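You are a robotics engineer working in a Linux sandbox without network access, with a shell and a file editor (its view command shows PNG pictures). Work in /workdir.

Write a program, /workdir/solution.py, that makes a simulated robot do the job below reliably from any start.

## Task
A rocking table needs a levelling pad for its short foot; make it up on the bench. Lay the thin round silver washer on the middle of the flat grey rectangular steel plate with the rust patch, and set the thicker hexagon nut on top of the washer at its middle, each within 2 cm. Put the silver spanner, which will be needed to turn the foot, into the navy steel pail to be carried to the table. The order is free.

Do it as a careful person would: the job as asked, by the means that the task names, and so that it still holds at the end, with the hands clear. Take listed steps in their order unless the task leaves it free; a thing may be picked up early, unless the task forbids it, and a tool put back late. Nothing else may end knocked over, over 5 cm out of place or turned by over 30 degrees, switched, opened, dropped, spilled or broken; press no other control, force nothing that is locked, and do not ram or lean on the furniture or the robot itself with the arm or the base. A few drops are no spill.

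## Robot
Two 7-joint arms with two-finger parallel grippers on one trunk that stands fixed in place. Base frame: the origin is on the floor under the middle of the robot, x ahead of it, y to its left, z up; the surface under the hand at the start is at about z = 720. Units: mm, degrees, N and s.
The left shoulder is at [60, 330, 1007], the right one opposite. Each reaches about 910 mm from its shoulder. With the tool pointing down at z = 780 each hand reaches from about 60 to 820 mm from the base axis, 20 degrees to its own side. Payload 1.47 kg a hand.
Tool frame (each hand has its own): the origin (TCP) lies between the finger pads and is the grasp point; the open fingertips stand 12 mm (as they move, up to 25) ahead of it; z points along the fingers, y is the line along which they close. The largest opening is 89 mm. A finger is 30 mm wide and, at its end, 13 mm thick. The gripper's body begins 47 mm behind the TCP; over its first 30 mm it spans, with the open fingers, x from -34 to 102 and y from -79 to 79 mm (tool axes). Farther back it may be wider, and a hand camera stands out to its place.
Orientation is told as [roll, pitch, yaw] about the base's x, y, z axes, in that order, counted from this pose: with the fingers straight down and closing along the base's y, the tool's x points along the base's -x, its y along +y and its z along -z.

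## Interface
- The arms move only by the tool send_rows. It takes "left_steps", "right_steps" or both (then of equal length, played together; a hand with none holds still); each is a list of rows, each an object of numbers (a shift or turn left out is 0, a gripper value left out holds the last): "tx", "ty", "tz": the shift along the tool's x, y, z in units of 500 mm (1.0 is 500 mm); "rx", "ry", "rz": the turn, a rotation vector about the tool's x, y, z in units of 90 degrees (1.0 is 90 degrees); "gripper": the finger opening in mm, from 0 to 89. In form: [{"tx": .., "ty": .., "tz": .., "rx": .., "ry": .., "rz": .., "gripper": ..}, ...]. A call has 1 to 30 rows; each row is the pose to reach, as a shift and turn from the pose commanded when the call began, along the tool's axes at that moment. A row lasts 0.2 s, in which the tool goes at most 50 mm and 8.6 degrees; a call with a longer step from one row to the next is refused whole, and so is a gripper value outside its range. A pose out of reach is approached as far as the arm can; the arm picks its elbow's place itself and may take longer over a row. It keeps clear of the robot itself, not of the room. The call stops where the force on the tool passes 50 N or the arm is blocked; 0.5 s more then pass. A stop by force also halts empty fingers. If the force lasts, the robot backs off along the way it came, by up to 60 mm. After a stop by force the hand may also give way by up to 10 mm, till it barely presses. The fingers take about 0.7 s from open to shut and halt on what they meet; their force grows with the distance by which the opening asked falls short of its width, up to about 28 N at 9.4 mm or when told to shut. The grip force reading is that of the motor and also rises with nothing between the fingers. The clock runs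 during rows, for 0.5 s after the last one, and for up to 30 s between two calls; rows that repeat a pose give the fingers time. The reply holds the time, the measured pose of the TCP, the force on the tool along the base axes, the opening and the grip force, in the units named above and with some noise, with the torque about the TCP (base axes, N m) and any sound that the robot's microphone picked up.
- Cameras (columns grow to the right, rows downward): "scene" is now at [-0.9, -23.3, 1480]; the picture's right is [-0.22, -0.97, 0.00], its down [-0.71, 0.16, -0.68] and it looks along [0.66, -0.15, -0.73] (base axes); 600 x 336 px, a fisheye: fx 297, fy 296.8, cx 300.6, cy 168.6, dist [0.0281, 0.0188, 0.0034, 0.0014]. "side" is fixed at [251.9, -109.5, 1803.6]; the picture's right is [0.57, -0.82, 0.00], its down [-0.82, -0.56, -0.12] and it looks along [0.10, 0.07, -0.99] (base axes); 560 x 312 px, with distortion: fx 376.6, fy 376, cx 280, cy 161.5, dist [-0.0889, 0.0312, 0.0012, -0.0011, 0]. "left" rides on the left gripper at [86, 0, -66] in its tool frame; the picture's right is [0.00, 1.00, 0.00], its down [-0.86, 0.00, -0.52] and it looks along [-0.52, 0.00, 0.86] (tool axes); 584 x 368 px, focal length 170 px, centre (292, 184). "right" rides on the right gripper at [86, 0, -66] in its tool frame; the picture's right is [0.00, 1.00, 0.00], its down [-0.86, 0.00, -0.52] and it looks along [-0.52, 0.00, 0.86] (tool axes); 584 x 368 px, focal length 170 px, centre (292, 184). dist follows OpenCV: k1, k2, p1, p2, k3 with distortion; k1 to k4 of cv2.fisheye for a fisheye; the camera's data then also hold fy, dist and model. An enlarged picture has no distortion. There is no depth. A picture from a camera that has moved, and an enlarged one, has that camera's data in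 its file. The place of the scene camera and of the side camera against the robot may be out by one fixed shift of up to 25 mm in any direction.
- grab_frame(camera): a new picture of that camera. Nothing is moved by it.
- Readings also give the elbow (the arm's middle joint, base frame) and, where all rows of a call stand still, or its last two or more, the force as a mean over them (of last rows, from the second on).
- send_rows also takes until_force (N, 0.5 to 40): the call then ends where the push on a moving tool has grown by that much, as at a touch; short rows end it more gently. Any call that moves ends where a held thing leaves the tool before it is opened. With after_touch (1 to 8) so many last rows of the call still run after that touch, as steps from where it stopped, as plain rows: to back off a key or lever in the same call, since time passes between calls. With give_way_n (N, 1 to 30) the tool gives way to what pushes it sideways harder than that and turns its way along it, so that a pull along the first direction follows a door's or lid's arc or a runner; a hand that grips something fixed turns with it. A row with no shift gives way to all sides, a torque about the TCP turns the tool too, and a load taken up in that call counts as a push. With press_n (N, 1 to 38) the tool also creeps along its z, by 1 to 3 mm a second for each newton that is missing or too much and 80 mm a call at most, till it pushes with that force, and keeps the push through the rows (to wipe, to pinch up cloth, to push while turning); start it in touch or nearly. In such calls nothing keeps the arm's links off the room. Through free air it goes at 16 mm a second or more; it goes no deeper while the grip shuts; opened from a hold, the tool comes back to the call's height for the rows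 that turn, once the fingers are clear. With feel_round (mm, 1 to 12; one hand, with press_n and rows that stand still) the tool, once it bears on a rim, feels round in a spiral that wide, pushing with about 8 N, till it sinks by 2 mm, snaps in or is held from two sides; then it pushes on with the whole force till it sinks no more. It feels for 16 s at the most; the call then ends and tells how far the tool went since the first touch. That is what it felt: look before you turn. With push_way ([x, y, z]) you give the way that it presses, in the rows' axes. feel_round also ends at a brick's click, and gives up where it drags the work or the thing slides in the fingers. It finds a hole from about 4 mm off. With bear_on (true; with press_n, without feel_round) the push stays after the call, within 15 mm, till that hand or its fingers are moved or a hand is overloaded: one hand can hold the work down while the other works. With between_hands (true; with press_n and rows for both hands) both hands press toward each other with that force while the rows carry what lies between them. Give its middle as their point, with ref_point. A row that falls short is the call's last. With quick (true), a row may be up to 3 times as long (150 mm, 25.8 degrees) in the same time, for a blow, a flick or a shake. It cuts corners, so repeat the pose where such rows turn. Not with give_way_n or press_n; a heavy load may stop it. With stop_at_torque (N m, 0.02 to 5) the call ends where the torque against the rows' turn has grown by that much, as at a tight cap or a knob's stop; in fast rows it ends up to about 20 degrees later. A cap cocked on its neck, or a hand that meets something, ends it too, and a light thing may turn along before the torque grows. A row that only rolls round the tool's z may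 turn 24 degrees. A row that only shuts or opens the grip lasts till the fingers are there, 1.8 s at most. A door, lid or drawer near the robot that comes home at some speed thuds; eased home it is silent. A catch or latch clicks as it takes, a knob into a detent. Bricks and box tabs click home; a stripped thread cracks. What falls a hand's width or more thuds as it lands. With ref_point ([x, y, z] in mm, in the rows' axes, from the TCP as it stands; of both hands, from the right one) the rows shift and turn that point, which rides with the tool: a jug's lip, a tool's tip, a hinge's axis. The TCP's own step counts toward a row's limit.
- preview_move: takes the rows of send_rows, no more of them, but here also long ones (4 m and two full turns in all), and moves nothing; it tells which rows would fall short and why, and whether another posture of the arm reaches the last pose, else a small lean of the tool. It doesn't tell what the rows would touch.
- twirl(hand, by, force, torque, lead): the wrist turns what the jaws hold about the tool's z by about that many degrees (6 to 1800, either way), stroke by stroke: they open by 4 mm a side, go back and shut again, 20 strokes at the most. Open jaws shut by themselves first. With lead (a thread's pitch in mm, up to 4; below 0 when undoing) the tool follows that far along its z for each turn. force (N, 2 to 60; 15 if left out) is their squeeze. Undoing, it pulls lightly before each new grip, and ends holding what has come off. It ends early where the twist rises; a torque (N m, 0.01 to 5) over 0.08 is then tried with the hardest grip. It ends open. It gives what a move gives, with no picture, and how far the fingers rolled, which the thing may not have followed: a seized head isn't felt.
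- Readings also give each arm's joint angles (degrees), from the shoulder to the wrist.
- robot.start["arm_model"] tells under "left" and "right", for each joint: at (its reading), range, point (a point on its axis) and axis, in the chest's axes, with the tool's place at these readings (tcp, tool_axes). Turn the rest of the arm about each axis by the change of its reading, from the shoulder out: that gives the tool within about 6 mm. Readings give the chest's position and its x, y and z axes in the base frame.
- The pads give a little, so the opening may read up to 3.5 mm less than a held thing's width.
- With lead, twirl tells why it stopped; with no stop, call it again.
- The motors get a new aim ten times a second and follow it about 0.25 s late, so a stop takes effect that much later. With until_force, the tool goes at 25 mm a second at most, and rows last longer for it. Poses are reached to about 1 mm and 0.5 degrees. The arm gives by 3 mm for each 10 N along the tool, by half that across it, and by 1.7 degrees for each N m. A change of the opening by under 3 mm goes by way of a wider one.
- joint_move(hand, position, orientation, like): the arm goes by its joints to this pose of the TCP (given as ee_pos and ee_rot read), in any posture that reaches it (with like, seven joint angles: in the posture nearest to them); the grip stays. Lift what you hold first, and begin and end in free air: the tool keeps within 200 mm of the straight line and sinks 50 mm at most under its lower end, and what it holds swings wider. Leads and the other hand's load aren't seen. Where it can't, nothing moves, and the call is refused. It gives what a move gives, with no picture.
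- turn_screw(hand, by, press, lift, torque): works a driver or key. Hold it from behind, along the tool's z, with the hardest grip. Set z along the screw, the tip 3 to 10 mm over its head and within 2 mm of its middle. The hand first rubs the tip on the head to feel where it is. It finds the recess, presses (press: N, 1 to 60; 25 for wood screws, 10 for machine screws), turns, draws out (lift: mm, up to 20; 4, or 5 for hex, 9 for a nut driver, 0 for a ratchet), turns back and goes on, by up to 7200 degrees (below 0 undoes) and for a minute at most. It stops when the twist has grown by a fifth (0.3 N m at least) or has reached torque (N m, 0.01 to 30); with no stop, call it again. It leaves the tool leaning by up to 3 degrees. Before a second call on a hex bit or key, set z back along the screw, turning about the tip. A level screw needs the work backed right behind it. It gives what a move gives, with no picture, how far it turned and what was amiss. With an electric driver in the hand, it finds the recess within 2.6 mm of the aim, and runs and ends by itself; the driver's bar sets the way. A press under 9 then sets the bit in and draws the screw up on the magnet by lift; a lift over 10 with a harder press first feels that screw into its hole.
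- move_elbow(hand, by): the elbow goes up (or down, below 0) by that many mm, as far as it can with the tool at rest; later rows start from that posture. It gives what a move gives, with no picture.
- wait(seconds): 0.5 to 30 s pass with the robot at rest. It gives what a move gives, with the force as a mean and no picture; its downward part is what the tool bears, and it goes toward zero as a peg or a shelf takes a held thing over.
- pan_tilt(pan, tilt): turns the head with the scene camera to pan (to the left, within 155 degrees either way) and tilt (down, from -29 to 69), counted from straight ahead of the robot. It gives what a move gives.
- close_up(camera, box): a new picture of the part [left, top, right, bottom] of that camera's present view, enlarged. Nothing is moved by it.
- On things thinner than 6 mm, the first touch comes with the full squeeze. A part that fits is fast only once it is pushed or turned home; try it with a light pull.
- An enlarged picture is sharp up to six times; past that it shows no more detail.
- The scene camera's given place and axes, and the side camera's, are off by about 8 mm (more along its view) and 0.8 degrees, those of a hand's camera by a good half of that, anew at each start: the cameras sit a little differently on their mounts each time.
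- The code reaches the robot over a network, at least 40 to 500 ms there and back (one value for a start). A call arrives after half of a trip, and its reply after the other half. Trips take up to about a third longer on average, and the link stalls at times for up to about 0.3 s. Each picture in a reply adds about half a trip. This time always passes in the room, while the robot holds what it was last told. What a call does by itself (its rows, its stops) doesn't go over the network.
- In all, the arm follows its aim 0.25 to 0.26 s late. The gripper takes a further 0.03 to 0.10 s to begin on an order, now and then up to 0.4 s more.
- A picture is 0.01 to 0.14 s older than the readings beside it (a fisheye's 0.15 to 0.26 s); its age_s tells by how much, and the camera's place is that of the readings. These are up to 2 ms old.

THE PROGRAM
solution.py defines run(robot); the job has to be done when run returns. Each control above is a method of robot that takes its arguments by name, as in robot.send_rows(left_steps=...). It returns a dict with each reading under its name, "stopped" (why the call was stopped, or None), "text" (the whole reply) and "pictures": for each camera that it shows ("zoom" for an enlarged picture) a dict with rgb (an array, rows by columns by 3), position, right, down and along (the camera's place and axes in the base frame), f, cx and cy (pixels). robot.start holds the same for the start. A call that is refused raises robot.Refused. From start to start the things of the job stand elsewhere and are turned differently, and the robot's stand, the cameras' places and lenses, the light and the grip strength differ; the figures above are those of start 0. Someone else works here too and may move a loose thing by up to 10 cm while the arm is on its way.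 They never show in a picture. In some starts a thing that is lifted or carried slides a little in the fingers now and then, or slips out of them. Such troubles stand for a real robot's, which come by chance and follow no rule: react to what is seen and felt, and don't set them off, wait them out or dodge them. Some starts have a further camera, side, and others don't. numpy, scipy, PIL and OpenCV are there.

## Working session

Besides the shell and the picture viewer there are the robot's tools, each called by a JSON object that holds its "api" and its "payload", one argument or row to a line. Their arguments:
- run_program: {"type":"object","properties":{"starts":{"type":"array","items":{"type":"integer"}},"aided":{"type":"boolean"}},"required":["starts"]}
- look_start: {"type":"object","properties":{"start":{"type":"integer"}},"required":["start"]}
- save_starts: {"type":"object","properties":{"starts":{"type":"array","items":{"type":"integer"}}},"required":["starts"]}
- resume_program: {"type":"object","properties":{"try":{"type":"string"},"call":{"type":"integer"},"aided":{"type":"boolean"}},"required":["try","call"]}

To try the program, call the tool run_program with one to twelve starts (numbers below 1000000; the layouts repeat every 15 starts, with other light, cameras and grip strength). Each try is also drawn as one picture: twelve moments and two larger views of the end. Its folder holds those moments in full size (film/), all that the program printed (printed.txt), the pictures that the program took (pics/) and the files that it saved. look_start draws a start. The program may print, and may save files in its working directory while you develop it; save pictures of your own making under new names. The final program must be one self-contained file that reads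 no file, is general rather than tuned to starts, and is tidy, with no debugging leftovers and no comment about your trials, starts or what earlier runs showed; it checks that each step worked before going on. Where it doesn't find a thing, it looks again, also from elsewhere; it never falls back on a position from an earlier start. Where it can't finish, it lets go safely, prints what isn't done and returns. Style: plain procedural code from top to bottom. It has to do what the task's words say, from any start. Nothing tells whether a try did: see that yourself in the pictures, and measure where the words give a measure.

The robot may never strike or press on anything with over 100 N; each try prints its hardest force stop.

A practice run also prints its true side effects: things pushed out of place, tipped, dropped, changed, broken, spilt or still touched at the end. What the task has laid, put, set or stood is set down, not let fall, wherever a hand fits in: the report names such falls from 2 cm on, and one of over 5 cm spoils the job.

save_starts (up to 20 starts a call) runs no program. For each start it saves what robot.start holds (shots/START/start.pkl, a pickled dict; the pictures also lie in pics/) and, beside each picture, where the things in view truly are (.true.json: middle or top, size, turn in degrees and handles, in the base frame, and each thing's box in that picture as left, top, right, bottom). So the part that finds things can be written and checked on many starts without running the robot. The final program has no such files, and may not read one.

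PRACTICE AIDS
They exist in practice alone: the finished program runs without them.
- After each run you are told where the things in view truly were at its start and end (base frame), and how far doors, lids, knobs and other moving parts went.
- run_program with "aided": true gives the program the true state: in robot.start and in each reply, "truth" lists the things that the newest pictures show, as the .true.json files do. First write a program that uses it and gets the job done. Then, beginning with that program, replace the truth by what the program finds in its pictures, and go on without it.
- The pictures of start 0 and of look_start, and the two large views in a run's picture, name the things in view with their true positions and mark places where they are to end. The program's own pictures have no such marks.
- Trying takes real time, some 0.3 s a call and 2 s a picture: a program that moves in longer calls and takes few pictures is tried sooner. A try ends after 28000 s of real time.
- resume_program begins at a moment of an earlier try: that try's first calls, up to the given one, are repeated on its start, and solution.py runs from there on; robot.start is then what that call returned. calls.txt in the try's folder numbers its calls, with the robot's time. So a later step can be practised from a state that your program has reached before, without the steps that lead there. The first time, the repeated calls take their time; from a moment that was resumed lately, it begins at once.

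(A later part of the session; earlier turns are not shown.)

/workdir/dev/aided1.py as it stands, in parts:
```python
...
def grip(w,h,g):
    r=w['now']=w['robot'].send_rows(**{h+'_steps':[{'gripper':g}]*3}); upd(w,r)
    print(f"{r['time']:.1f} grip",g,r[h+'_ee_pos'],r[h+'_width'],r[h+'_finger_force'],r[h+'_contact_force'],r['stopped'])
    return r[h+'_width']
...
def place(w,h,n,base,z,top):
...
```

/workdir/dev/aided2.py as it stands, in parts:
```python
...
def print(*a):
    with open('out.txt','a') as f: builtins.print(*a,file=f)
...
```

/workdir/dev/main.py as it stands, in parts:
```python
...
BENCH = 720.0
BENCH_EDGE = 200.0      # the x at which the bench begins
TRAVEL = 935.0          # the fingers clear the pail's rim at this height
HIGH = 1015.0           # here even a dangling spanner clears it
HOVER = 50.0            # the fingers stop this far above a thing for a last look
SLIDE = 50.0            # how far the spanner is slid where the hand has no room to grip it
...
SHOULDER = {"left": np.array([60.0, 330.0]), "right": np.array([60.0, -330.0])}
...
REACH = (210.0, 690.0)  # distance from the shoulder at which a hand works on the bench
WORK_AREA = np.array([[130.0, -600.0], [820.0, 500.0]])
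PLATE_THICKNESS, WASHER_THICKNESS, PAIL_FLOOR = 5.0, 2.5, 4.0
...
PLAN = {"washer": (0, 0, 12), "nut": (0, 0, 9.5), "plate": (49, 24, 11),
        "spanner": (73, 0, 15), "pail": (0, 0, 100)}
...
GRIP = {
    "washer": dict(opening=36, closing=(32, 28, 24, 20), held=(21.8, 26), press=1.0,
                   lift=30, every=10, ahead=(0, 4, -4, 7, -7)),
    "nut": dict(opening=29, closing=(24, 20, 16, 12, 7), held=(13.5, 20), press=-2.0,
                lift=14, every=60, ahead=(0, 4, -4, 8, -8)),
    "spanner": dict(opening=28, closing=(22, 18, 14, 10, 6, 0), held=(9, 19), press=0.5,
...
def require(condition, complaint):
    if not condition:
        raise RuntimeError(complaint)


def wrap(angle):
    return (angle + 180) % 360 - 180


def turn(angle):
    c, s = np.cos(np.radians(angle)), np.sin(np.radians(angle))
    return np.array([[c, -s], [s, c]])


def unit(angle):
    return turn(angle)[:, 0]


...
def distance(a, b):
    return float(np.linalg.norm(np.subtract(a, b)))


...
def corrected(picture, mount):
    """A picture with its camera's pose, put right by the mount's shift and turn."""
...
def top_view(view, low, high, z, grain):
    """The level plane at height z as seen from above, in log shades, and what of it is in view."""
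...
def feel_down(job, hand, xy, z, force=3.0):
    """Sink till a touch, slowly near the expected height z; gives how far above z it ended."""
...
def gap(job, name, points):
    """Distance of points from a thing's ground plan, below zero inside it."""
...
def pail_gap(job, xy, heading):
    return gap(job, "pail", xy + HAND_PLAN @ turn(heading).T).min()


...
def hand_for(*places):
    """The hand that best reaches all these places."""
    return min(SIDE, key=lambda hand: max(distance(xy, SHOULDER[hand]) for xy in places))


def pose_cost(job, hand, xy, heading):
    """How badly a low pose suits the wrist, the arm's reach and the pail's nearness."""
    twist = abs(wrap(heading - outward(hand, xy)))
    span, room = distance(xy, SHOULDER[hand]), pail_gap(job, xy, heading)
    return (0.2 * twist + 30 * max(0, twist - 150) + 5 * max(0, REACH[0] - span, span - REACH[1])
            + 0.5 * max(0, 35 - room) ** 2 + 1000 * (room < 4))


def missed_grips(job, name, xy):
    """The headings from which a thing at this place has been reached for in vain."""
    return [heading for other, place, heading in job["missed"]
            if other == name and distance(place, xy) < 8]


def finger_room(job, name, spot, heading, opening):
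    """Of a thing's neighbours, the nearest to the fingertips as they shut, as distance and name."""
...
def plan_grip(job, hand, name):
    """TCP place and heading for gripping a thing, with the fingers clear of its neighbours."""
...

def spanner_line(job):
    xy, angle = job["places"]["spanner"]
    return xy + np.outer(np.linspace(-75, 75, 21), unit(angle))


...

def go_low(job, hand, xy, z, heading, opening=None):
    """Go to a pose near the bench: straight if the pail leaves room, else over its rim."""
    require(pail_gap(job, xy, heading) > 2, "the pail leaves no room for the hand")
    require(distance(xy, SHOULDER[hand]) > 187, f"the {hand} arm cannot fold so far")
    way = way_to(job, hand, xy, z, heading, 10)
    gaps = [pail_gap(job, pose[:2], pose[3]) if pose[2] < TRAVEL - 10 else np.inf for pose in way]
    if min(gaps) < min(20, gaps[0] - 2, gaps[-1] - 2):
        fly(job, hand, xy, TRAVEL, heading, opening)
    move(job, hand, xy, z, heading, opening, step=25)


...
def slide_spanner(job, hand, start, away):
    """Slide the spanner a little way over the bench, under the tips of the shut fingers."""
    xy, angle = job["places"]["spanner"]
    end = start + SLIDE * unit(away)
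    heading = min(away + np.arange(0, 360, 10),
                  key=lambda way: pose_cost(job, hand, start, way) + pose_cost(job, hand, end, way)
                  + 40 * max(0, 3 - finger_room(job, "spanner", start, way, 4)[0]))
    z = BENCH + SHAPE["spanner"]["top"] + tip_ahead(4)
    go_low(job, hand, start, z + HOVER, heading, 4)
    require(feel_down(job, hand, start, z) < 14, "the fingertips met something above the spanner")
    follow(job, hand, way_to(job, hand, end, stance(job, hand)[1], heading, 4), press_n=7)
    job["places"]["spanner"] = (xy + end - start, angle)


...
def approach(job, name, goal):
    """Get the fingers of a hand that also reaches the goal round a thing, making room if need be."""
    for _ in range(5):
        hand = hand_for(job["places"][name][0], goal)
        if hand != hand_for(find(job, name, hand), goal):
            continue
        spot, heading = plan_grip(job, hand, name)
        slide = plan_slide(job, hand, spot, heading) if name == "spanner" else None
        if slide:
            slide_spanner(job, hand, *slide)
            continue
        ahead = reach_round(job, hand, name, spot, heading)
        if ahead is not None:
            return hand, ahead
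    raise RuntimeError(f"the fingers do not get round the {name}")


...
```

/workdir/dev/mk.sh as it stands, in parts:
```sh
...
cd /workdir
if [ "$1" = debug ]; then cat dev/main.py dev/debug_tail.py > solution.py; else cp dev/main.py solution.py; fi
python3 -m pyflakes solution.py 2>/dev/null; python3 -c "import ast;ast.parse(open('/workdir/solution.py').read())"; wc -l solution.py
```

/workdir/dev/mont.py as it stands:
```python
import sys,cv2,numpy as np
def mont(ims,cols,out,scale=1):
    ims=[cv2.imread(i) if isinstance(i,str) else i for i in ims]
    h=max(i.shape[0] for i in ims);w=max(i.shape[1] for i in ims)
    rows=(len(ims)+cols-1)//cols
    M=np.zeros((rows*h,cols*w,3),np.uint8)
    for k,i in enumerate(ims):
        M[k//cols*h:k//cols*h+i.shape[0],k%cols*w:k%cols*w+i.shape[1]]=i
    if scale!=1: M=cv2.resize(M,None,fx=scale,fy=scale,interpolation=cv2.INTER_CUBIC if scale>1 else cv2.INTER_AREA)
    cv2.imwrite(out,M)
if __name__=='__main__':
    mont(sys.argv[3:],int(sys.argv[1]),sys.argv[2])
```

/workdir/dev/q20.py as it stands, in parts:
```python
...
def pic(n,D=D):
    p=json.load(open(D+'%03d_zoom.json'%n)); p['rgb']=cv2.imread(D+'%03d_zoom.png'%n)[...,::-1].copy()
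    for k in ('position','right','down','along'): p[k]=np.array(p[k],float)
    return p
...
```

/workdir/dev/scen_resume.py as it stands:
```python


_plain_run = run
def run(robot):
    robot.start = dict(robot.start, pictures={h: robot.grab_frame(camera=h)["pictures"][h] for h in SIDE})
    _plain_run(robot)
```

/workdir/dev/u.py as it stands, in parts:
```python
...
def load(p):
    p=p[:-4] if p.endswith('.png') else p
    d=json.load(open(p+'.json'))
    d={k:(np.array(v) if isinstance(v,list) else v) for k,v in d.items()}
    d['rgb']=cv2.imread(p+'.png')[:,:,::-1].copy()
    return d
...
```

```bash
cd /workdir; python3 dev/tr.py runs/051_start602 280 470 | cut -c1-240 | head -70
```

```text
59 280.8 r [ 395 -105 1016] [   0    0 -146] w 36.3 f 0.1 F [0 0 0] move<fly<seen_from_above 
60 280.8 pic 184 look<track<seen_from_above  [pail 0.85 @[433.5 -80.5] 0 true [433. -81. 795.] -165]
61 282.0 r [ 396 -106 1015] [   0    0 -146] w 36.3 f 0.0 F [0 0 0] move<fly<seen_from_above 
62 282.0 pic 186 look<track<seen_from_above  [pail 0.85 @[433.5 -80.4] 0 true [433. -81. 795.] -165]
63 282.0 pic 187 look<spanner_to_stow<work  [spanner 0.06 @[ 420.4 -110.1] 158 true [ 242. -316.  722.] -26]
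64 286.0 r [ 481 -131 1050] [   0    0 -180] w 88.8 f 0.0 F [0 0 0] move<fly<search 
65 286.0 pic 189 locate<put_in_place<work 
66 286.0 pic 190 look<likely_places<search  [spanner 0.63 @[ 242.9 -315.9] 334 true [ 242. -316.  722.] -26]
67 286.0 pic 192 look<likely_places<search  [spanner 0.26 @[213.1 106.3] 270 true [ 242. -316.  722.] -26]
68 286.0 pic 193 look<likely_places<search  [spanner 0.24 @[ 214.3 -162.3] 88 true [ 242. -316.  722.] -26]
69 307.1 r [ 269 -314 1012] [   0    0 -176] w 35.5 f 0.0 F [-1  0  0] move<fly<seen_from_above 
70 307.1 pic 195 look<track<seen_from_above  [spanner 0.84 @[ 242.9 -315.8] 334 true [ 242. -316.  722.] -26]
71 310.3 r [ 268 -314  935] [   0    0 -175] w 35.5 f 0.0 F [0 0 0] move<fly<seen_from_above 
72 310.3 pic 197 look<track<seen_from_above  [spanner 0.76 @[ 242.6 -315.4] 334 true [ 242. -316.  722.] -26]
73 313.9 r [ 263 -321  802] [   0    0 -178] w 3.6 f 0.1 F [0 0 0] move<go_low<slide_spanner 
74 316.7 r [ 262 -321  759] [   0    0 -178] w 3.6 f 0.0 F [-1  0  1] feel_down<slide_spanner<approach 
75 319.4 r [ 261 -322  750] [   0    0 -178] w 3.6 f 0.0 F [ 0 -1  1] feel_down<slide_spanner<approach stopped in row 10 (right hand): the force on the tool changed by as mu
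76 322.5 r [ 304 -321  750] [   0    0 -178] w 3.6 f 0.0 F [-1  0 -1] slide_spanner<approach<pick stopped in row 12 (right hand): the force on the tool passed its limit
77 325.3 r [ 302 -321  936] [   0    0 -178] w 3.6 f 0.1 F [-1  1  0] move<rise<fly 
78 326.1 r [ 269 -314  934] [   0    0 -176] w 35.5 f 0.1 F [0 0 0] move<fly<seen_from_above 
79 326.1 pic 205 look<track<seen_from_above  [spanner 0.21 @[ 276.4 -306.2] 326 true [ 274. -315.  723.] -25]
80 326.1 pic 206 seen_near<find<approach 
81 326.1 pic 207 look<likely_places<seen_near  [spanner 0.86 @[ 274.7 -314.4] 335 true [ 274. -315.  723.] -25]
82 326.1 pic 208 look<likely_places<seen_near  [spanner 0.23 @[ 198.3 -203.5] 273 true [ 274. -315.  723.] -25]
83 326.1 pic 210 look<likely_places<seen_near  [spanner 0.28 @[ 190.4 -357.5] 259 true [ 274. -315.  723.] -25]
84 338.4 r [ 269 -315  936] [   0    0 -176] w 35.5 f 0.0 F [ 0  0 -1] move<fly<seen_from_above 
85 338.4 pic 212 look<track<seen_from_above  [spanner 0.86 @[ 275.2 -314.6] 335 true [ 274. -315.  723.] -25]
86 341.9 r [ 275 -316  798] [   0    0 -176] w 2.9 f 0.1 F [0 0 0] move<go_low<slide_spanner 
87 344.1 r [ 277 -315  760] [   0    0 -176] w 2.9 f 0.0 F [0 0 1] feel_down<slide_spanner<approach 
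88 347.1 r [ 276 -314  749] [   0    0 -176] w 2.9 f 0.0 F [0 0 2] feel_down<slide_spanner<approach stopped in row 12 (right hand): the force on the tool changed by as mu
89 348.4 r [ 283 -314  750] [   1    0 -176] w 2.9 f 0.1 F [ 0 -1  0] slide_spanner<approach<pick stopped in row 4 (right hand): the force on the tool passed its limit 
90 351.1 r [ 282 -313  935] [   0    0 -176] w 2.9 f 0.1 F [ 0 -1  0] move<rise<fly 
91 352.4 r [ 282 -315  936] [   0    0 -176] w 36.3 f 0.0 F [ 0  1 -1] move<fly<seen_from_above 
92 352.4 pic 220 look<track<seen_from_above  [spanner 0.20 @[ 305.9 -328.4] 336 true [ 274. -315.  723.] -25]
93 352.4 pic 221 seen_near<find<approach 
94 352.4 pic 222 look<likely_places<seen_near  [spanner 0.85 @[ 274.9 -314.4] 335 true [ 274. -315.  723.] -25]
95 352.4 pic 223 look<likely_places<seen_near  [spanner 0.29 @[ 190.4 -359.7] 261 true [ 274. -315.  723.] -25]
96 352.4 pic 224 look<likely_places<seen_near  [spanner 0.24 @[ 199.5 -202.4] 90 true [ 274. -315.  723.] -25]
97 364.5 r [ 270 -315  934] [   0    0 -176] w 36.3 f 0.0 F [ 0 -1  0] move<fly<seen_from_above 
98 364.5 pic 226 look<track<seen_from_above  [spanner 0.86 @[ 274.2 -314. ] 335 true [ 274. -315.  723.] -25]
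99 368.9 r [ 272 -313  798] [   0    0 -176] w 4.6 f 0.0 F [0 0 0] move<go_low<slide_spanner 
100 371.0 r [ 275 -314  760] [   0    0 -176] w 4.6 f 0.1 F [0 1 0] feel_down<slide_spanner<approach 
101 374.1 r [ 274 -314  750] [   0    0 -176] w 4.6 f 0.1 F [-1  0  1] feel_down<slide_spanner<approach stopped in row 12 (right hand): the force on the tool changed by as mu
102 376.1 r [ 295 -314  750] [   0    0 -176] w 4.6 f 0.0 F [1 0 0] slide_spanner<approach<pick stopped in row 7 (right hand): the force on the tool passed its limit 
103 378.7 r [ 294 -313  934] [   0    0 -176] w 4.6 f 0.1 F [ 0  0 -1] move<rise<fly 
104 379.5 r [ 279 -314  936] [   0    0 -176] w 35.5 f 0.0 F [ 0 -1  0] move<fly<seen_from_above 
105 379.5 pic 234 look<track<seen_from_above  [spanner 0.21 @[ 306.2 -327.9] 336 true [ 274. -315.  723.] -25]
106 379.5 pic 235 seen_near<find<approach 
107 379.5 pic 236 look<likely_places<seen_near  [spanner 0.85 @[ 275.2 -314.1] 335 true [ 274. -315.  723.] -25]
108 379.5 pic 237 look<likely_places<seen_near  [spanner 0.23 @[ 197.9 -203.7] 92 true [ 274. -315.  723.] -25]
109 379.5 pic 238 look<likely_places<seen_near  [spanner 0.28 @[ 190.4 -359.8] 261 true [ 274. -315.  723.] -25]
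110 392.0 r [ 270 -314  934] [   0    0 -176] w 35.5 f 0.1 F [0 0 0] move<fly<seen_from_above 
111 392.0 pic 241 look<track<seen_from_above  [spanner 0.86 @[ 274.6 -314. ] 335 true [ 274. -315.  723.] -25]
112 396.0 r [ 274 -315  800] [   0    0 -176] w 3.4 f 0.1 F [-1  0 -1] move<go_low<slide_spanner 
113 398.3 r [ 274 -313  760] [   0    0 -176] w 3.4 f 0.1 F [ 0 -1  0] feel_down<slide_spanner<approach 
114 401.1 r [ 275 -313  750] [   0    0 -176] w 3.4 f 0.0 F [0 0 1] feel_down<slide_spanner<approach stopped in row 11 (right hand): the force on the tool changed by as mu
115 404.4 r [ 324 -311  748] [   0    0 -176] w 3.4 f 0.0 F [0 0 0] slide_spanner<approach<pick 
116 407.0 r [ 324 -310  935] [   0    0 -176] w 3.4 f 0.0 F [0 0 0] move<rise<fly 
117 408.0 r [ 280 -315  934] [   0    0 -176] w 36.3 f 0.0 F [0 0 0] move<fly<seen_from_above 
118 408.0 pic 248 look<track<seen_from_above  [spanner 0.21 @[ 305.9 -327.7] 336 true [ 274. -315.  723.] -25]
119 408.0 pic 249 seen_near<find<approach 
120 408.0 pic 250 look<likely_places<seen_near  [spanner 0.86 @[ 275.2 -314.2] 335 true [ 274. -315.  723.] -25]
121 408.0 pic 252 look<likely_places<seen_near  [spanner 0.25 @[ 199.4 -203.5] 91 true [ 274. -315.  723.] -25]
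122 408.0 pic 253 look<likely_places<seen_near  [spanner 0.28 @[ 192.6 -358.4] 262 true [ 274. -315.  723.] -25]
123 419.9 r [ 269 -315  935] [   0    0 -176] w 36.3 f 0.1 F [-1  0 -1] move<fly<seen_from_above 
124 419.9 pic 255 look<track<seen_from_above  [spanner 0.86 @[ 275.1 -314.4] 335 true [ 274. -315.  723.] -25]
125 423.6 r [ 273 -312  800] [   0    0 -176] w 4.7 f 0.0 F [ 1 -1  0] move<go_low<slide_spanner 
126 425.9 r [ 277 -314  761] [   0    0 -176] w 4.7 f 0.1 F [0 0 0] feel_down<slide_spanner<approach 
127 428.6 r [ 276 -315  750] [   0    0 -176] w 4.7 f 0.2 F [ 0 -1  0] feel_down<slide_spanner<approach stopped in row 11 (right hand): the force on the tool changed by as mu
128 431.9 r [ 324 -310  748] [   0    0 -176] w 4.7 f 0.1 F [0 0 1] slide_spanner<approach<pick 
```

View /workdir/runs/051_start602/film.png

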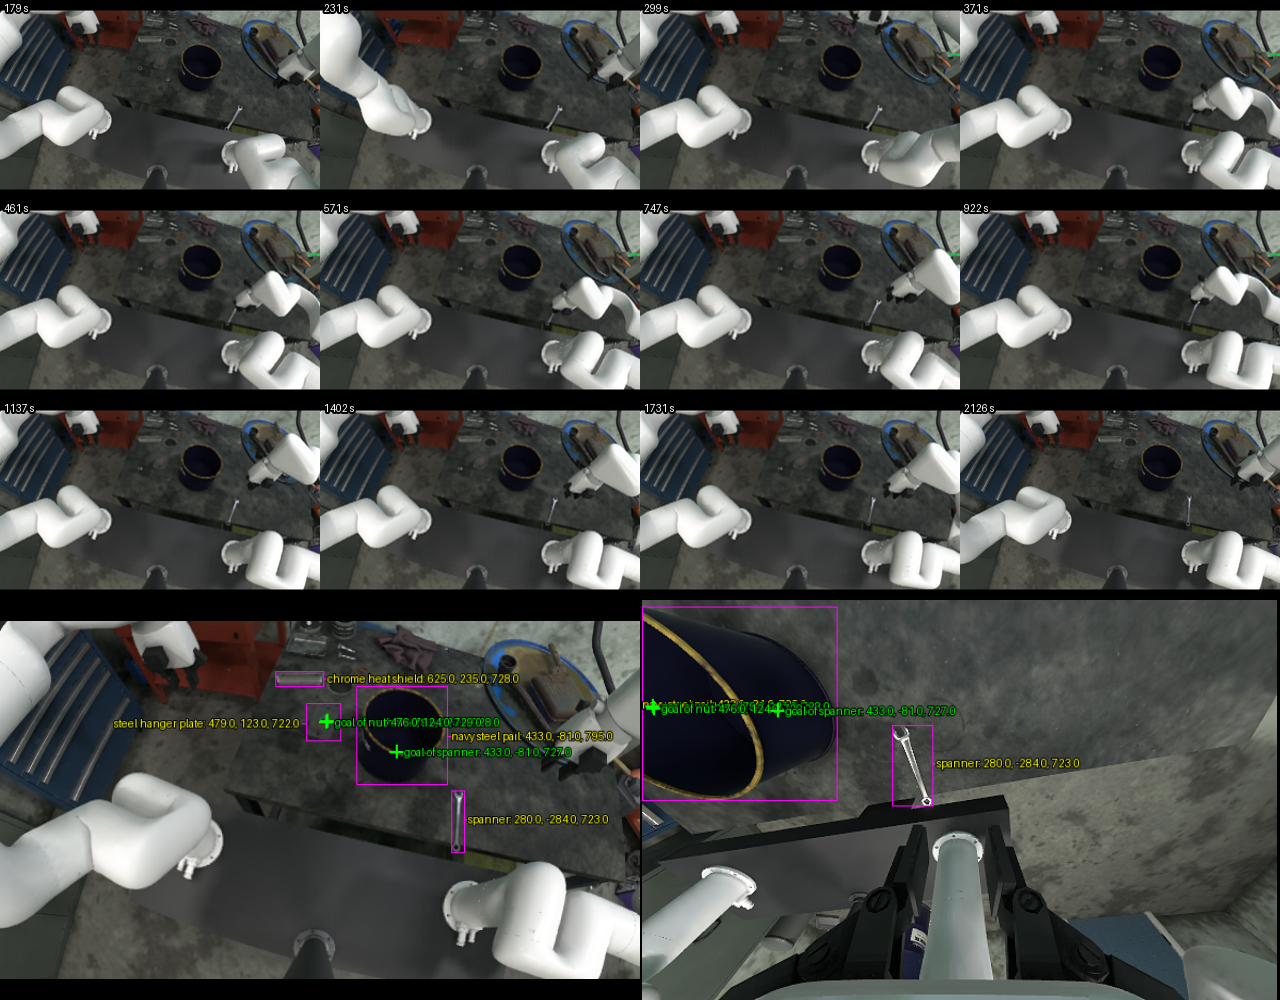

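```bash
cd /workdir; cat > dev/q22.py <<'E'
import sys,json,glob,os; sys.path.insert(0,'dev')
import numpy as np, cv2, main as M
from q20 import pic
from mont import mont
ims=[]
for s in list(range(600,612))+[312,313,314]:
    ds=glob.glob(f'runs/049_start{s}/pics/') or glob.glob(f'runs/044_start{s+90}/pics/')
    D=ds[0]
    ns=sorted(int(os.path.basename(f)[:3]) for f in glob.glob(D+'*_zoom.png'))
    v=M.corrected(pic(ns[6],D),np.zeros(6))
    sh,seen=M.top_view(v,np.array([150.,-200]),np.array([330.,300]),720,1)
    im=((np.exp(sh)-12)*1.6).clip(0,255).astype(np.uint8)[...,::-1].copy()
    im[::20,70]=(0,0,255); im[1::20,70]=(0,0,255); im[2::20,70]=(0,0,255)
    cv2.putText(im,str(s%15),(140,20),0,0.6,(0,255,0),2)
    ims.append(im)
mont(ims,8,'/tmp/m.png')
E
python3 dev/q22.py
```

```text
(no output)
```

View /tmp/m.png

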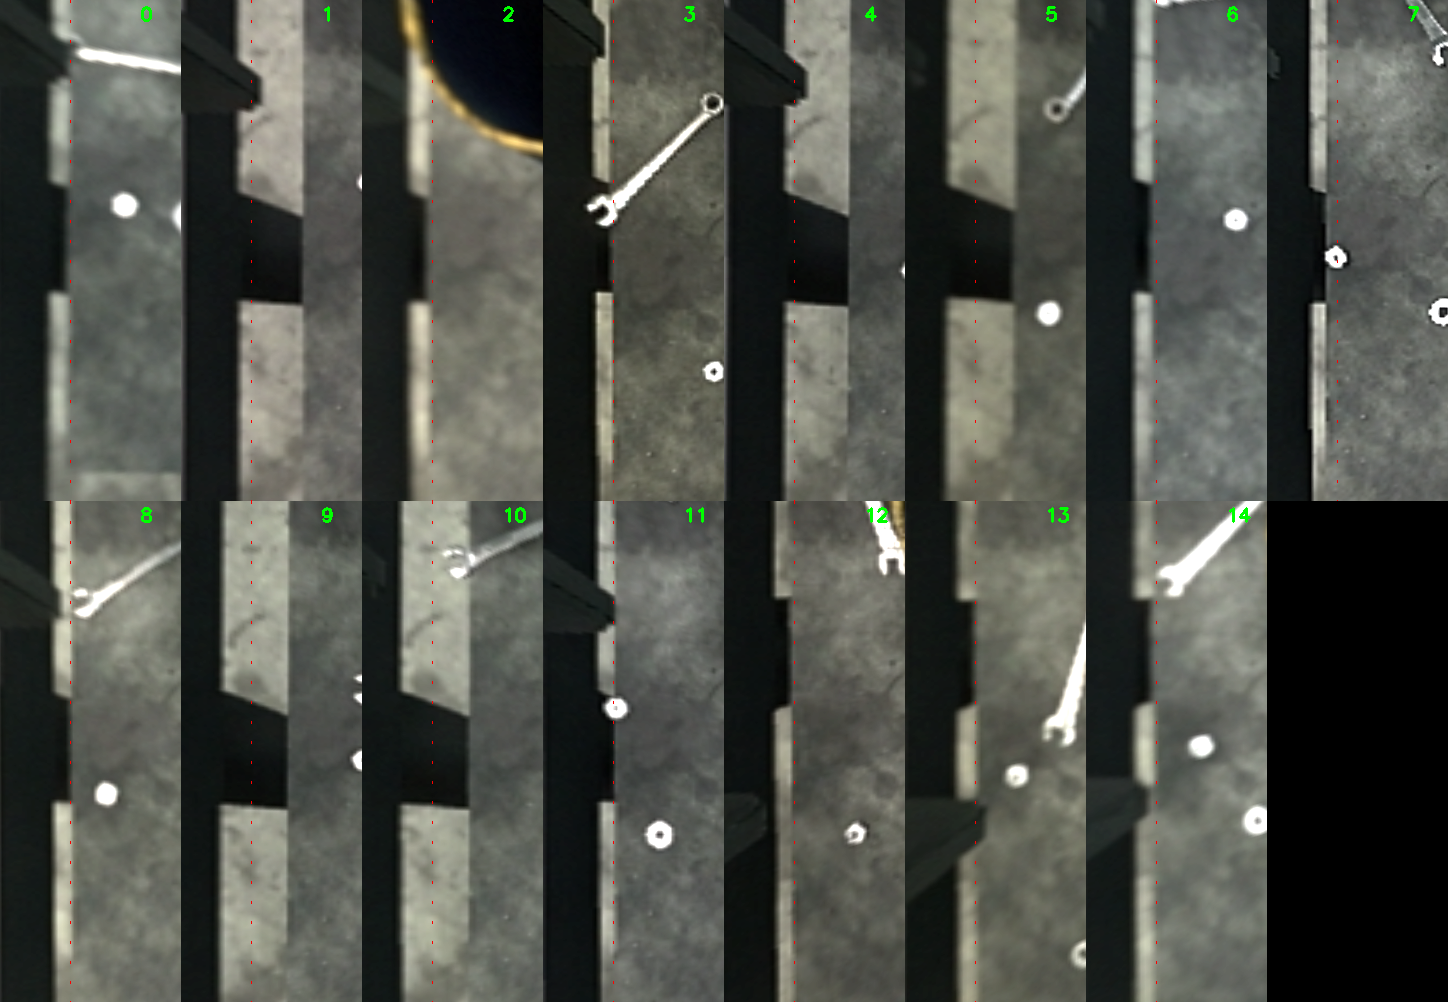

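```bash
cd /workdir; python3 - <<'E'
p='dev/main.py'; s=open(p).read()
a=s.index('def spanner_line('); b=s.index('def go_low(')
new='''def spanner_lacks_room(job, hand, spot, heading):
    """After misses a neighbour gets a wider berth, as it may not lie quite where it was seen."""
    room, _ = finger_room(job, "spanner", spot, heading, GRIP["spanner"]["opening"])
    misses = tried_in_vain(job, "spanner", job["places"]["spanner"][0])
    return (pail_gap(job, spot, heading) < 10 or distance(spot, SHOULDER[hand]) < FOLDED + 8
            or room < 3 + 15 * len(misses))


def press_cost(job, hand, xy):
    """How badly a place suits the shut fingers, by the nearness of shoulder, pail and neighbours."""
    room, _ = finger_room(job, "spanner", xy, job["places"]["spanner"][1], 4)
    return 20 * (max(0, FOLDED + 15 - distance(xy, SHOULDER[hand]))
                 + max(0, 58 - gap(job, "pail", xy)) + max(0, 8 - room) / 2)


def slide_cost(job, hand, spot, heading, away):
    """How badly a slide of the spanner suits: by the grip after it, what it shoves and the edge."""
    xy, angle = job["places"]["spanner"]
    shift, line = SLIDE * unit(away), xy + np.outer(np.linspace(-75, 75, 21), unit(angle))
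    swept = line + np.linspace(0, 1, 9)[:, None, None] * shift
    shoving = sum(max(0, min(15, gap(job, other, line).min()) - gap(job, other, swept).min())
                  for other in PLAN if other != "spanner")
    room, _ = finger_room(job, "spanner", spot + 0.8 * shift, heading, GRIP["spanner"]["opening"])
    repeats = sum(abs(wrap(tried - away)) < 70 for tried in tried_in_vain(job, "slide", xy))
    return (pose_cost(job, hand, spot + shift, heading) + 5 * max(0, 25 - room) + 20 * shoving
            + 80 * max(0, min(xy[0], SAFE_X) - xy[0] - shift[0]) + 400 * repeats)


def plan_slide(job, hand, spot, heading):
    """Where to press on the spanner and which way to slide it, to make room for this grip."""
    xy, angle = job["places"]["spanner"]
    start = min((xy + turn(angle) @ (along, aside) for along in range(-75, 76, 5)
                 for aside in range(-10, 11, 5)),
                key=lambda at: np.abs((at - xy) @ turn(angle)) @ (1, 3) + press_cost(job, hand, at))
    away = min(range(0, 360, 15), key=lambda way: slide_cost(job, hand, spot, heading, way)
               + press_cost(job, hand, start + SLIDE * unit(way)))
    return start, away


'''
s=s[:a]+new+s[b:]
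s=s.replace('''BENCH_EDGE = 200.0      # the x at which the bench begins
''','''SAFE_X = 295.0          # nothing is slid nearer to the robot, where the bench ends
''')
s=s.replace('''WORK_AREA =''','''FOLDED = 187.0          # nearer to the shoulder the arm cannot fold
WORK_AREA =''',1)
s=s.replace('''distance(xy, SHOULDER[hand]) > 187''','''distance(xy, SHOULDER[hand]) > FOLDED''')
s=s.replace('''def missed_grips(job, name, xy):
    """The headings from which a thing at this place has been reached for in vain."""''','''def tried_in_vain(job, name, xy):
    """The headings of the grips of a thing, or of the slides, that left it at this place."""''')
s=s.replace('missed_grips','tried_in_vain')
s=s.replace('''        slide = plan_slide(job, hand, spot, heading) if name == "spanner" else None
        if slide:
            slide_spanner(job, hand, *slide)
            continue
''','''        if name == "spanner" and spanner_lacks_room(job, hand, spot, heading):
            slide_spanner(job, hand, *plan_slide(job, hand, spot, heading))
            continue
''')
s=s.replace('''    go_low(job, hand, start, z + HOVER, heading, 4)
    require(feel_down(job, hand, start, z) < 14''','''    job["missed"].append(("slide", xy, away))
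    go_low(job, hand, start, z + HOVER, heading, 4)
    require(feel_down(job, hand, start, z) < 14''')
open(p,'w').write(s)
E
awk 'length>106{print FILENAME": "FNR": "length}' dev/main.py
cat > dev/t_slide.py <<'E'
import sys,json,glob,time; sys.path.insert(0,'dev')
import numpy as np, main as M
NM={'washer':'washer','nut':'nut','steel hanger plate':'plate','spanner':'spanner','navy steel pail':'pail'}
def lay(k):
    T={}
    for f in glob.glob(f'shots/{k}/**/*.true.json',recursive=True):
        d=json.load(open(f))
        if isinstance(d,dict): d=d.get('things',d)
        for t in d:
            if t['name'] in NM: T[NM[t['name']]]=(np.array(t['centre'][:2],float),t['yaw'])
    return T
def line(job):
    xy,a=job['places']['spanner']; return xy+np.outer(np.linspace(-75,75,21),M.unit(a))
rng=np.random.default_rng(0)
res=[];t0=time.time()
for k in range(15):
    L=lay(k); edge=270 if k in (1,4,5,9,10) else 220
    for n in range(70):
        job=dict(places=dict(L),missed=[])
        ang=rng.uniform(0,360)
        xy=L['spanner'][0]+rng.uniform(-150,150,2)
        job['places']['spanner']=(xy,ang); first=(xy.round(),round(ang))
        if min(M.gap(job,o,line(job)).min() for o in ('nut','plate','washer','pail'))<7 or xy[0]<edge+5 or xy[1]>150: continue
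        slides=0;shove=0;bad=0
        for it in range(15):
            hand=M.hand_for(job['places']['spanner'][0],L['pail'][0])
            spot,h=M.plan_grip(job,hand,'spanner')
            if not M.spanner_lacks_room(job,hand,spot,h): break
            st,away=M.plan_slide(job,hand,spot,h)
            xy,ang=job['places']['spanner']; job['missed'].append(('slide',xy,away))
            end=st+50*M.unit(away)
            hd=min(away+np.arange(0,360,10),key=lambda w:M.pose_cost(job,hand,st,w)+M.pose_cost(job,hand,end,w))
            slides+=1
            if M.pail_gap(job,st,hd)<=2 or M.distance(st,M.SHOULDER[hand])<=187: bad=1; continue
            if min(M.pail_gap(job,st+f*(end-st),hd) for f in (.25,.5,.75,1))<1: bad=2
            if st[0]<edge: bad=3
            for q in range(10):
                r=(st+q*4.2*M.unit(away))-xy; v=4.2*M.unit(away)
                ring=xy-77*M.unit(ang)
                if ring[0]<edge-5 and ring[0]+v[0]>=edge-10 and xy[0]>ring[0]+30: v[0]=0
                w=(r[0]*v[1]-r[1]*v[0])/(70**2+r@r)
                xy=xy+v-w*np.array([-r[1],r[0]]); ang+=np.degrees(w)
                job['places']['spanner']=(xy,ang)
                shove=max(shove,max(6-M.gap(job,o,line(job)).min() for o in ('nut','plate','washer','pail')))
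            if xy[0]<edge+3: bad=4
        res.append((k,slides,shove,bad,*first[0],first[1],*xy))
res=np.array(res);print(len(res),np.bincount(res[:,1].astype(int)),(res[:,2]>3).sum(),time.time()-t0)
np.set_printoptions(suppress=True,linewidth=150)
print(res[(res[:,1]>3)|(res[:,2]>3)|(res[:,3]>0)].round())
E
python3 dev/t_slide.py
```

```text
676 [591  67  14   2   2] 0 9.420848608016968
[[  11.    4.    0.    0.  229. -297.  300.  277. -411.]
 [  11.    4.    0.    0.  261. -337.   17.  284. -376.]]
```

```bash
cd /workdir; cat dev/main.py dev/scen_resume.py dev/debug_tail.py > solution.py
```

```text
(no output)
```

{"api": "resume_program", "payload": {
  "try": "049_start602",
  "call": 94,
  "aided": true
}}

```text
start 602: the program ran to its end; ended at 507 s after 191 calls; force stops 1, the hardest at 50 N; side effects: none; picture: runs/052_start602/film.png
truly, at the start (base frame, mm): washer middle [401.0, 227.0, 721.0], turned 73.0 degrees; steel hanger plate middle [479.0, 123.0, 722.0], turned 176.0 degrees; nut middle [368.0, 63.0, 724.0], turned 15.0 degrees; spanner middle [328.0, -261.0, 724.0], turned -11.0 degrees; navy steel pail middle [433.0, -81.0, 795.0], turned -165.0 degrees
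truly, at the end (base frame, mm): washer middle [478.0, 123.0, 726.0], turned 74.0 degrees; steel hanger plate middle [479.0, 123.0, 722.0], turned 176.0 degrees; nut middle [479.0, 124.0, 732.0], turned -44.0 degrees; spanner middle [432.0, -80.0, 728.0], turned 35.0 degrees; navy steel pail middle [433.0, -81.0, 795.0], turned -165.0 degrees; chrome heat shield middle [625.0, 235.0, 728.0], turned -76.0 degrees
The washer is 1 mm off the plate's middle, the nut 1 mm off the washer's.
The spanner is in the pail.
The pad is made up.
```

```bash
cd /workdir; python3 dev/tr.py runs/052_start602 300 420 | cut -c1-240 | grep -v likely | head -50; python3 - <<'E'
import pickle
L=pickle.load(open('runs/052_start602/debug.pkl','rb'))
for c in L['calls']:
    if c.get('stopped') and 'limit' in c['stopped']: print(c['stopped']); print(c['text']); print(c['right_joint angles'], c['right_elbow'])
E
```

```text
74 302.8 r [ 266 -326  802] [   0    0 -175] w 3.5 f 0.1 F [0 0 0] move<go_low<slide_spanner 
75 305.6 r [ 265 -326  760] [   0    0 -175] w 3.5 f 0.0 F [ 0 -1 -1] feel_down<slide_spanner<approach 
76 308.3 r [ 265 -326  750] [   0    0 -175] w 3.5 f 0.0 F [-1  1  0] feel_down<slide_spanner<approach stopped in row 11 (right hand): the force on the tool changed by as mu
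77 311.6 r [ 312 -315  750] [   0    0 -175] w 3.1 f 0.1 F [-4  0  6] slide_spanner<approach<pick 
78 314.4 r [ 311 -315  935] [   0    0 -175] w 3.4 f 0.0 F [0 0 0] move<rise<fly 
79 315.4 r [ 269 -306  935] [   0    0 -173] w 35.9 f 0.1 F [0 0 0] move<fly<seen_from_above 
80 315.4 pic 206 look<track<seen_from_above  [spanner 0.32 @[ 275.4 -307.7] 151 true [ 274. -310.  723.] -25]
81 315.4 pic 207 seen_near<find<approach 
85 327.0 r [ 269 -309  936] [   0    0 -174] w 35.9 f 0.0 F [ 0 -1  0] move<fly<seen_from_above 
86 327.0 pic 213 look<track<seen_from_above  [spanner 0.85 @[ 275.1 -308.7] 335 true [ 274. -310.  723.] -25]
87 330.8 r [ 275 -309  798] [   0    0 -180] w 3.1 f 0.1 F [-1  0 -1] move<go_low<slide_spanner 
88 332.9 r [ 276 -308  760] [   0    0 -180] w 3.1 f 0.1 F [1 0 0] feel_down<slide_spanner<approach 
89 336.0 r [ 275 -309  749] [   0    0 -180] w 3.1 f 0.0 F [ 0 -1  0] feel_down<slide_spanner<approach stopped in row 12 (right hand): the force on the tool changed by as mu
90 339.2 r [ 300 -352  748] [  0   0 180] w 3.1 f 0.2 F [-1 -1  1] slide_spanner<approach<pick 
91 342.0 r [ 300 -352  935] [  0   0 180] w 3.1 f 0.1 F [0 0 0] move<rise<fly 
92 342.8 r [ 270 -349  936] [  0   0 175] w 36.5 f 0.0 F [ 0 -1  0] move<fly<seen_from_above 
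93 342.8 pic 221 look<track<seen_from_above  [spanner 0.18 @[ 305.  -334.8] 141 true [ 275. -312.  722.] -24]
94 342.8 pic 222 seen_near<find<approach 
98 353.5 r [ 269 -310  934] [   0    0 -175] w 36.5 f 0.1 F [ 0 -1  0] move<fly<seen_from_above 
99 353.5 pic 227 look<track<seen_from_above  [spanner 0.77 @[ 275.4 -311.4] 336 true [ 275. -312.  722.] -24]
100 357.2 r [ 274 -313  798] [   0    0 -175] w 4.7 f 0.0 F [1 0 0] move<go_low<slide_spanner 
101 359.4 r [ 277 -310  760] [   0    0 -175] w 4.7 f 0.2 F [0 1 0] feel_down<slide_spanner<approach 
102 362.4 r [ 275 -312  750] [   0    0 -175] w 4.5 f 0.0 F [-1  0  0] feel_down<slide_spanner<approach stopped in row 12 (right hand): the force on the tool changed by as mu
103 363.5 r [ 279 -311  750] [   0    0 -176] w 4.5 f 0.0 F [1 1 1] slide_spanner<approach<pick stopped in row 3 (right hand): the force on the tool passed its limit 
104 366.1 r [ 278 -311  934] [   0    0 -175] w 4.9 f 0.0 F [0 0 0] move<rise<fly 
105 366.9 r [ 279 -305  936] [   0    0 -174] w 35.8 f 0.1 F [1 0 1] move<fly<seen_from_above 
106 366.9 pic 235 look<track<seen_from_above  [spanner 0.15 @[ 315.7 -316.8] 159 true [ 274. -314.  723.] -22]
107 366.9 pic 236 seen_near<find<approach 
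111 377.4 r [ 269 -314  934] [   0    0 -175] w 35.8 f 0.1 F [ 0  0 -1] move<fly<seen_from_above 
112 377.4 pic 241 look<track<seen_from_above  [spanner 0.79 @[ 274.4 -313.4] 338 true [ 274. -314.  723.] -22]
113 381.2 r [ 274 -314  800] [   0    0 -170] w 3.0 f 0.2 F [ 1 -1  0] move<go_low<slide_spanner 
114 383.5 r [ 275 -314  760] [   0    0 -170] w 3.0 f 0.0 F [0 0 0] feel_down<slide_spanner<approach 
115 386.2 r [ 274 -313  749] [   0    0 -170] w 3.0 f 0.1 F [0 0 1] feel_down<slide_spanner<approach stopped in row 11 (right hand): the force on the tool changed by as mu
116 389.5 r [ 275 -264  750] [   0    0 -170] w 3.6 f 1.1 F [-1 -5  9] slide_spanner<approach<pick 
117 392.1 r [ 275 -265  933] [   0    0 -170] w 3.2 f 0.1 F [0 0 0] move<rise<fly 
118 393.5 r [ 260 -268  934] [   0    0 -163] w 36.3 f 0.1 F [ 0 -1  0] move<fly<seen_from_above 
119 393.5 pic 249 look<track<seen_from_above  [spanner 0.81 @[ 278.6 -274. ] 348 true [ 277. -275.  723.] -12]
120 396.9 r [ 251 -267  796] [  0   0 168] w 28.4 f 0.1 F [1 0 0] move<go_low<reach_round 
121 396.9 pic 251 look<track<reach_round  [spanner 0.86 @[ 277.7 -273.7] 348 true [ 277. -275.  723.] -12]
122 401.3 r [ 250 -269  755] [  0   0 168] w 28.4 f 0.0 F [0 1 1] feel_down<reach_round<approach 
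123 404.1 r [ 251 -268  745] [  0   0 168] w 28.4 f 0.5 F [1 0 0] feel_down<reach_round<approach stopped in row 11 (right hand): the force on the tool changed by as mu
124 404.1 pic 255 look<between_fingers<reach_round  [held spanner 0.78 @[ 278.8 -274. ] -12 true [ 277. -275.  723.] -12]
125 408.2 r [ 251 -268  745] [  0   0 168] w 13.3 f 28.3 F [-2  2  4] stow_spanner<put_in_place<work 
126 409.6 r [ 251 -268  770] [  0   0 168] w 13.3 f 27.8 F [ 0  0 -1] move<pick<stow_spanner 
127 409.6 pic 258 look<between_fingers<measure_load  [held spanner 0.73 @[ 279.1 -271.6] -12 true [ 278. -273.  747.] -11]
128 413.5 r [ 253 -268 1015] [  0   0 168] w 13.3 f 28.2 F [ 0  0 -1] move<rise<stow_spanner 
129 415.7 r [ 409  -94 1015] [   0    0 -146] w 13.3 f 27.7 F [ 0  0 -1] move<stow_spanner<put_in_place 
130 415.7 pic 261 look<track<check_base  [pail 0.64 @[433.2 -80.7] 0 true [433. -81. 795.] -165]
131 415.7 pic 262 look<between_fingers<measure_load  [held spanner 0.76 @[432.9 -77.7] 35 true [432. -78. 991.] 34]
132 418.2 r [409 -97 920] [   0    0 -146] w 13.3 f 28.0 F [ 1  0 -1] move<stow_spanner<put_in_place 
stopped in row 3 (right hand): the force on the tool passed its limit at 50 N (the readings are from after the stop); the commanded pose is now the measured one
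time: 363.5
left_ee_pos: [322.8, 380.8, 1016.2]
left_ee_rot: [-0.3, 0.1, -169.2]
left_contact_force: [0.6, 0.6, 0.1]
left_ft_torque: [-0.01, 0.01, -0.01]
left_width: 36.5
left_finger_force: 0.0
left_joint angles: [24.4, -48.3, -25.0, 143.8, -18.9, 82.1, 20.7]
left_elbow: [-101.5, 426.9, 1237.6]
right_ee_pos: [279.2, -311.2, 749.7]
right_ee_rot: [0.2, 0.0, -175.5]
right_contact_force: [1.1, 0.9, 0.9]
right_ft_torque: [0.0, -0.01, -0.02]
right_width: 4.5
right_finger_force: 0.0
right_joint angles: [54.4, -26.8, -69.8, 174.4, -60.6, 29.3, 39.4]
right_elbow: [28.9, -454.6, 1277.4]
right joints all
[54.4, -26.8, -69.8, 174.4, -60.6, 29.3, 39.4] [28.9, -454.6, 1277.4]
```

```bash
cd /workdir; python3 - <<'E'
import pickle
L=pickle.load(open('runs/052_start602/debug.pkl','rb'))
for i in list(range(73,78))+list(range(86,91))+list(range(99,104))+list(range(112,117)):
    c=L['calls'][i]
    if 'right_elbow' in c: print(i+1,c['call'],c['right_ee_pos'],c['right_joint angles'], c['right_elbow'])
print(pickle.load(open('shots/0/start.pkl','rb'))['arm_model']['right'])
E
```

```text
74 send_rows [266.0, -325.8, 801.7] [30.5, -45.5, -43.3, 177.8, -41.9, 47.7, 23.6] [-76.8, -455.4, 1238.7]
75 send_rows [265.4, -326.3, 760.1] [48.2, -44.2, -72.7, 176.5, -69.7, 45.2, 39.0] [-33.2, -506.7, 1228.6]
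76 send_rows [265.4, -326.3, 749.7] [51.5, -40.1, -77.2, 175.9, -72.5, 40.9, 40.4] [-10.8, -503.6, 1241.1]
77 send_rows [311.8, -314.8, 749.6] [71.6, -32.9, -85.5, 166.7, -66.3, 36.7, 43.5] [58.0, -495.9, 1254.6]
78 send_rows [310.6, -314.8, 935.1] [54.2, -61.6, -41.7, 156.7, -36.8, 79.4, 33.8] [-54.3, -545.8, 1183.4]
87 send_rows [275.2, -308.9, 797.6] [48.7, -51.0, -60.0, 174.6, -56.3, 53.9, 42.8] [-46.1, -518.4, 1215.3]
88 send_rows [276.0, -307.8, 759.9] [55.4, -37.7, -71.5, 174.4, -65.2, 39.7, 47.2] [5.1, -493.0, 1250.1]
89 send_rows [274.6, -308.9, 749.3] [57.9, -33.4, -75.4, 174.4, -67.6, 35.1, 48.5] [21.6, -482.6, 1261.6]
90 send_rows [300.5, -352.0, 748.3] [58.3, -31.5, -82.8, 169.2, -66.6, 34.3, 39.4] [28.5, -484.6, 1261.9]
91 send_rows [300.1, -351.9, 935.3] [43.7, -62.8, -40.0, 157.8, -35.4, 80.3, 29.8] [-90.6, -519.4, 1178.0]
100 send_rows [274.4, -313.1, 797.5] [44.2, -48.0, -56.0, 175.3, -52.6, 50.8, 34.5] [-50.6, -500.1, 1226.4]
101 send_rows [277.1, -310.1, 760.3] [50.4, -32.2, -65.2, 175.1, -58.6, 34.5, 38.0] [11.8, -465.5, 1266.2]
102 send_rows [275.0, -311.9, 749.7] [52.9, -27.9, -69.3, 175.2, -61.4, 29.9, 39.2] [23.0, -456.5, 1274.1]
103 send_rows [279.2, -311.2, 749.7] [54.4, -26.8, -69.8, 174.4, -60.6, 29.3, 39.4] [28.9, -454.6, 1277.4]
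104 send_rows [278.5, -310.7, 934.0] [47.2, -65.2, -34.4, 161.3, -31.3, 80.8, 32.0] [-85.4, -533.0, 1168.9]
113 send_rows [274.3, -314.0, 799.7] [45.0, -50.0, -57.1, 175.1, -53.8, 52.9, 30.0] [-55.0, -508.6, 1218.5]
114 send_rows [274.8, -313.6, 760.3] [51.4, -35.3, -68.3, 175.1, -62.1, 37.6, 34.0] [1.5, -482.4, 1257.9]
115 send_rows [273.8, -312.9, 749.2] [53.9, -30.1, -71.7, 175.1, -64.6, 31.8, 35.6] [20.6, -467.6, 1268.9]
116 send_rows [275.2, -264.0, 749.5] [67.5, -24.1, -68.6, 173.5, -56.6, 27.6, 44.3] [62.6, -443.2, 1282.7]
117 send_rows [274.9, -264.6, 932.9] [59.1, -63.7, -34.9, 160.9, -31.4, 79.6, 37.8] [-40.9, -556.0, 1174.1]
{'at': [66.6, -26.97, -25.47, 105.5, -11.39, 99.0, -138.19], 'range': [[-175.0, 175.0], [-116.0, 118.0], [-175.0, 175.0], [-3.0, 181.0], [-175.0, 175.0], [-95.0, 178.0], [-175.0, 175.0]], 'point': [[60.0, -330.0, 0.0], [60.0, -330.0, 0.0], [7.2, -452.0, 261.1], [44.7, -422.1, 282.6], [298.3, -216.0, 411.2], [298.3, -216.0, 411.2], [354.9, -165.4, 314.2]], 'axis': [[0.0, 0.0, 1.0], [-0.9178, 0.3971, 0.0], [-0.1801, -0.4162, 0.8913], [-0.6764, 0.7103, 0.195], [0.7364, 0.6583, 0.1564], [-0.6665, 0.7455, 0.0], [0.0, 0.0, -1.0]], 'slides': [False, False, False, False, False, False, False], 'tcp': [354.9, -165.4, 164.4], 'tool_axes': [[-1.0, 0.0002, 0.0], [0.0002, 1.0, 0.0], [0.0, 0.0, -1.0]]}
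```

```bash
cd /workdir; cp dev/main.py dev/main_v8.py; cat dev/main.py dev/scen_near.py dev/debug_tail.py > solution.py
```

```text
(no output)
```

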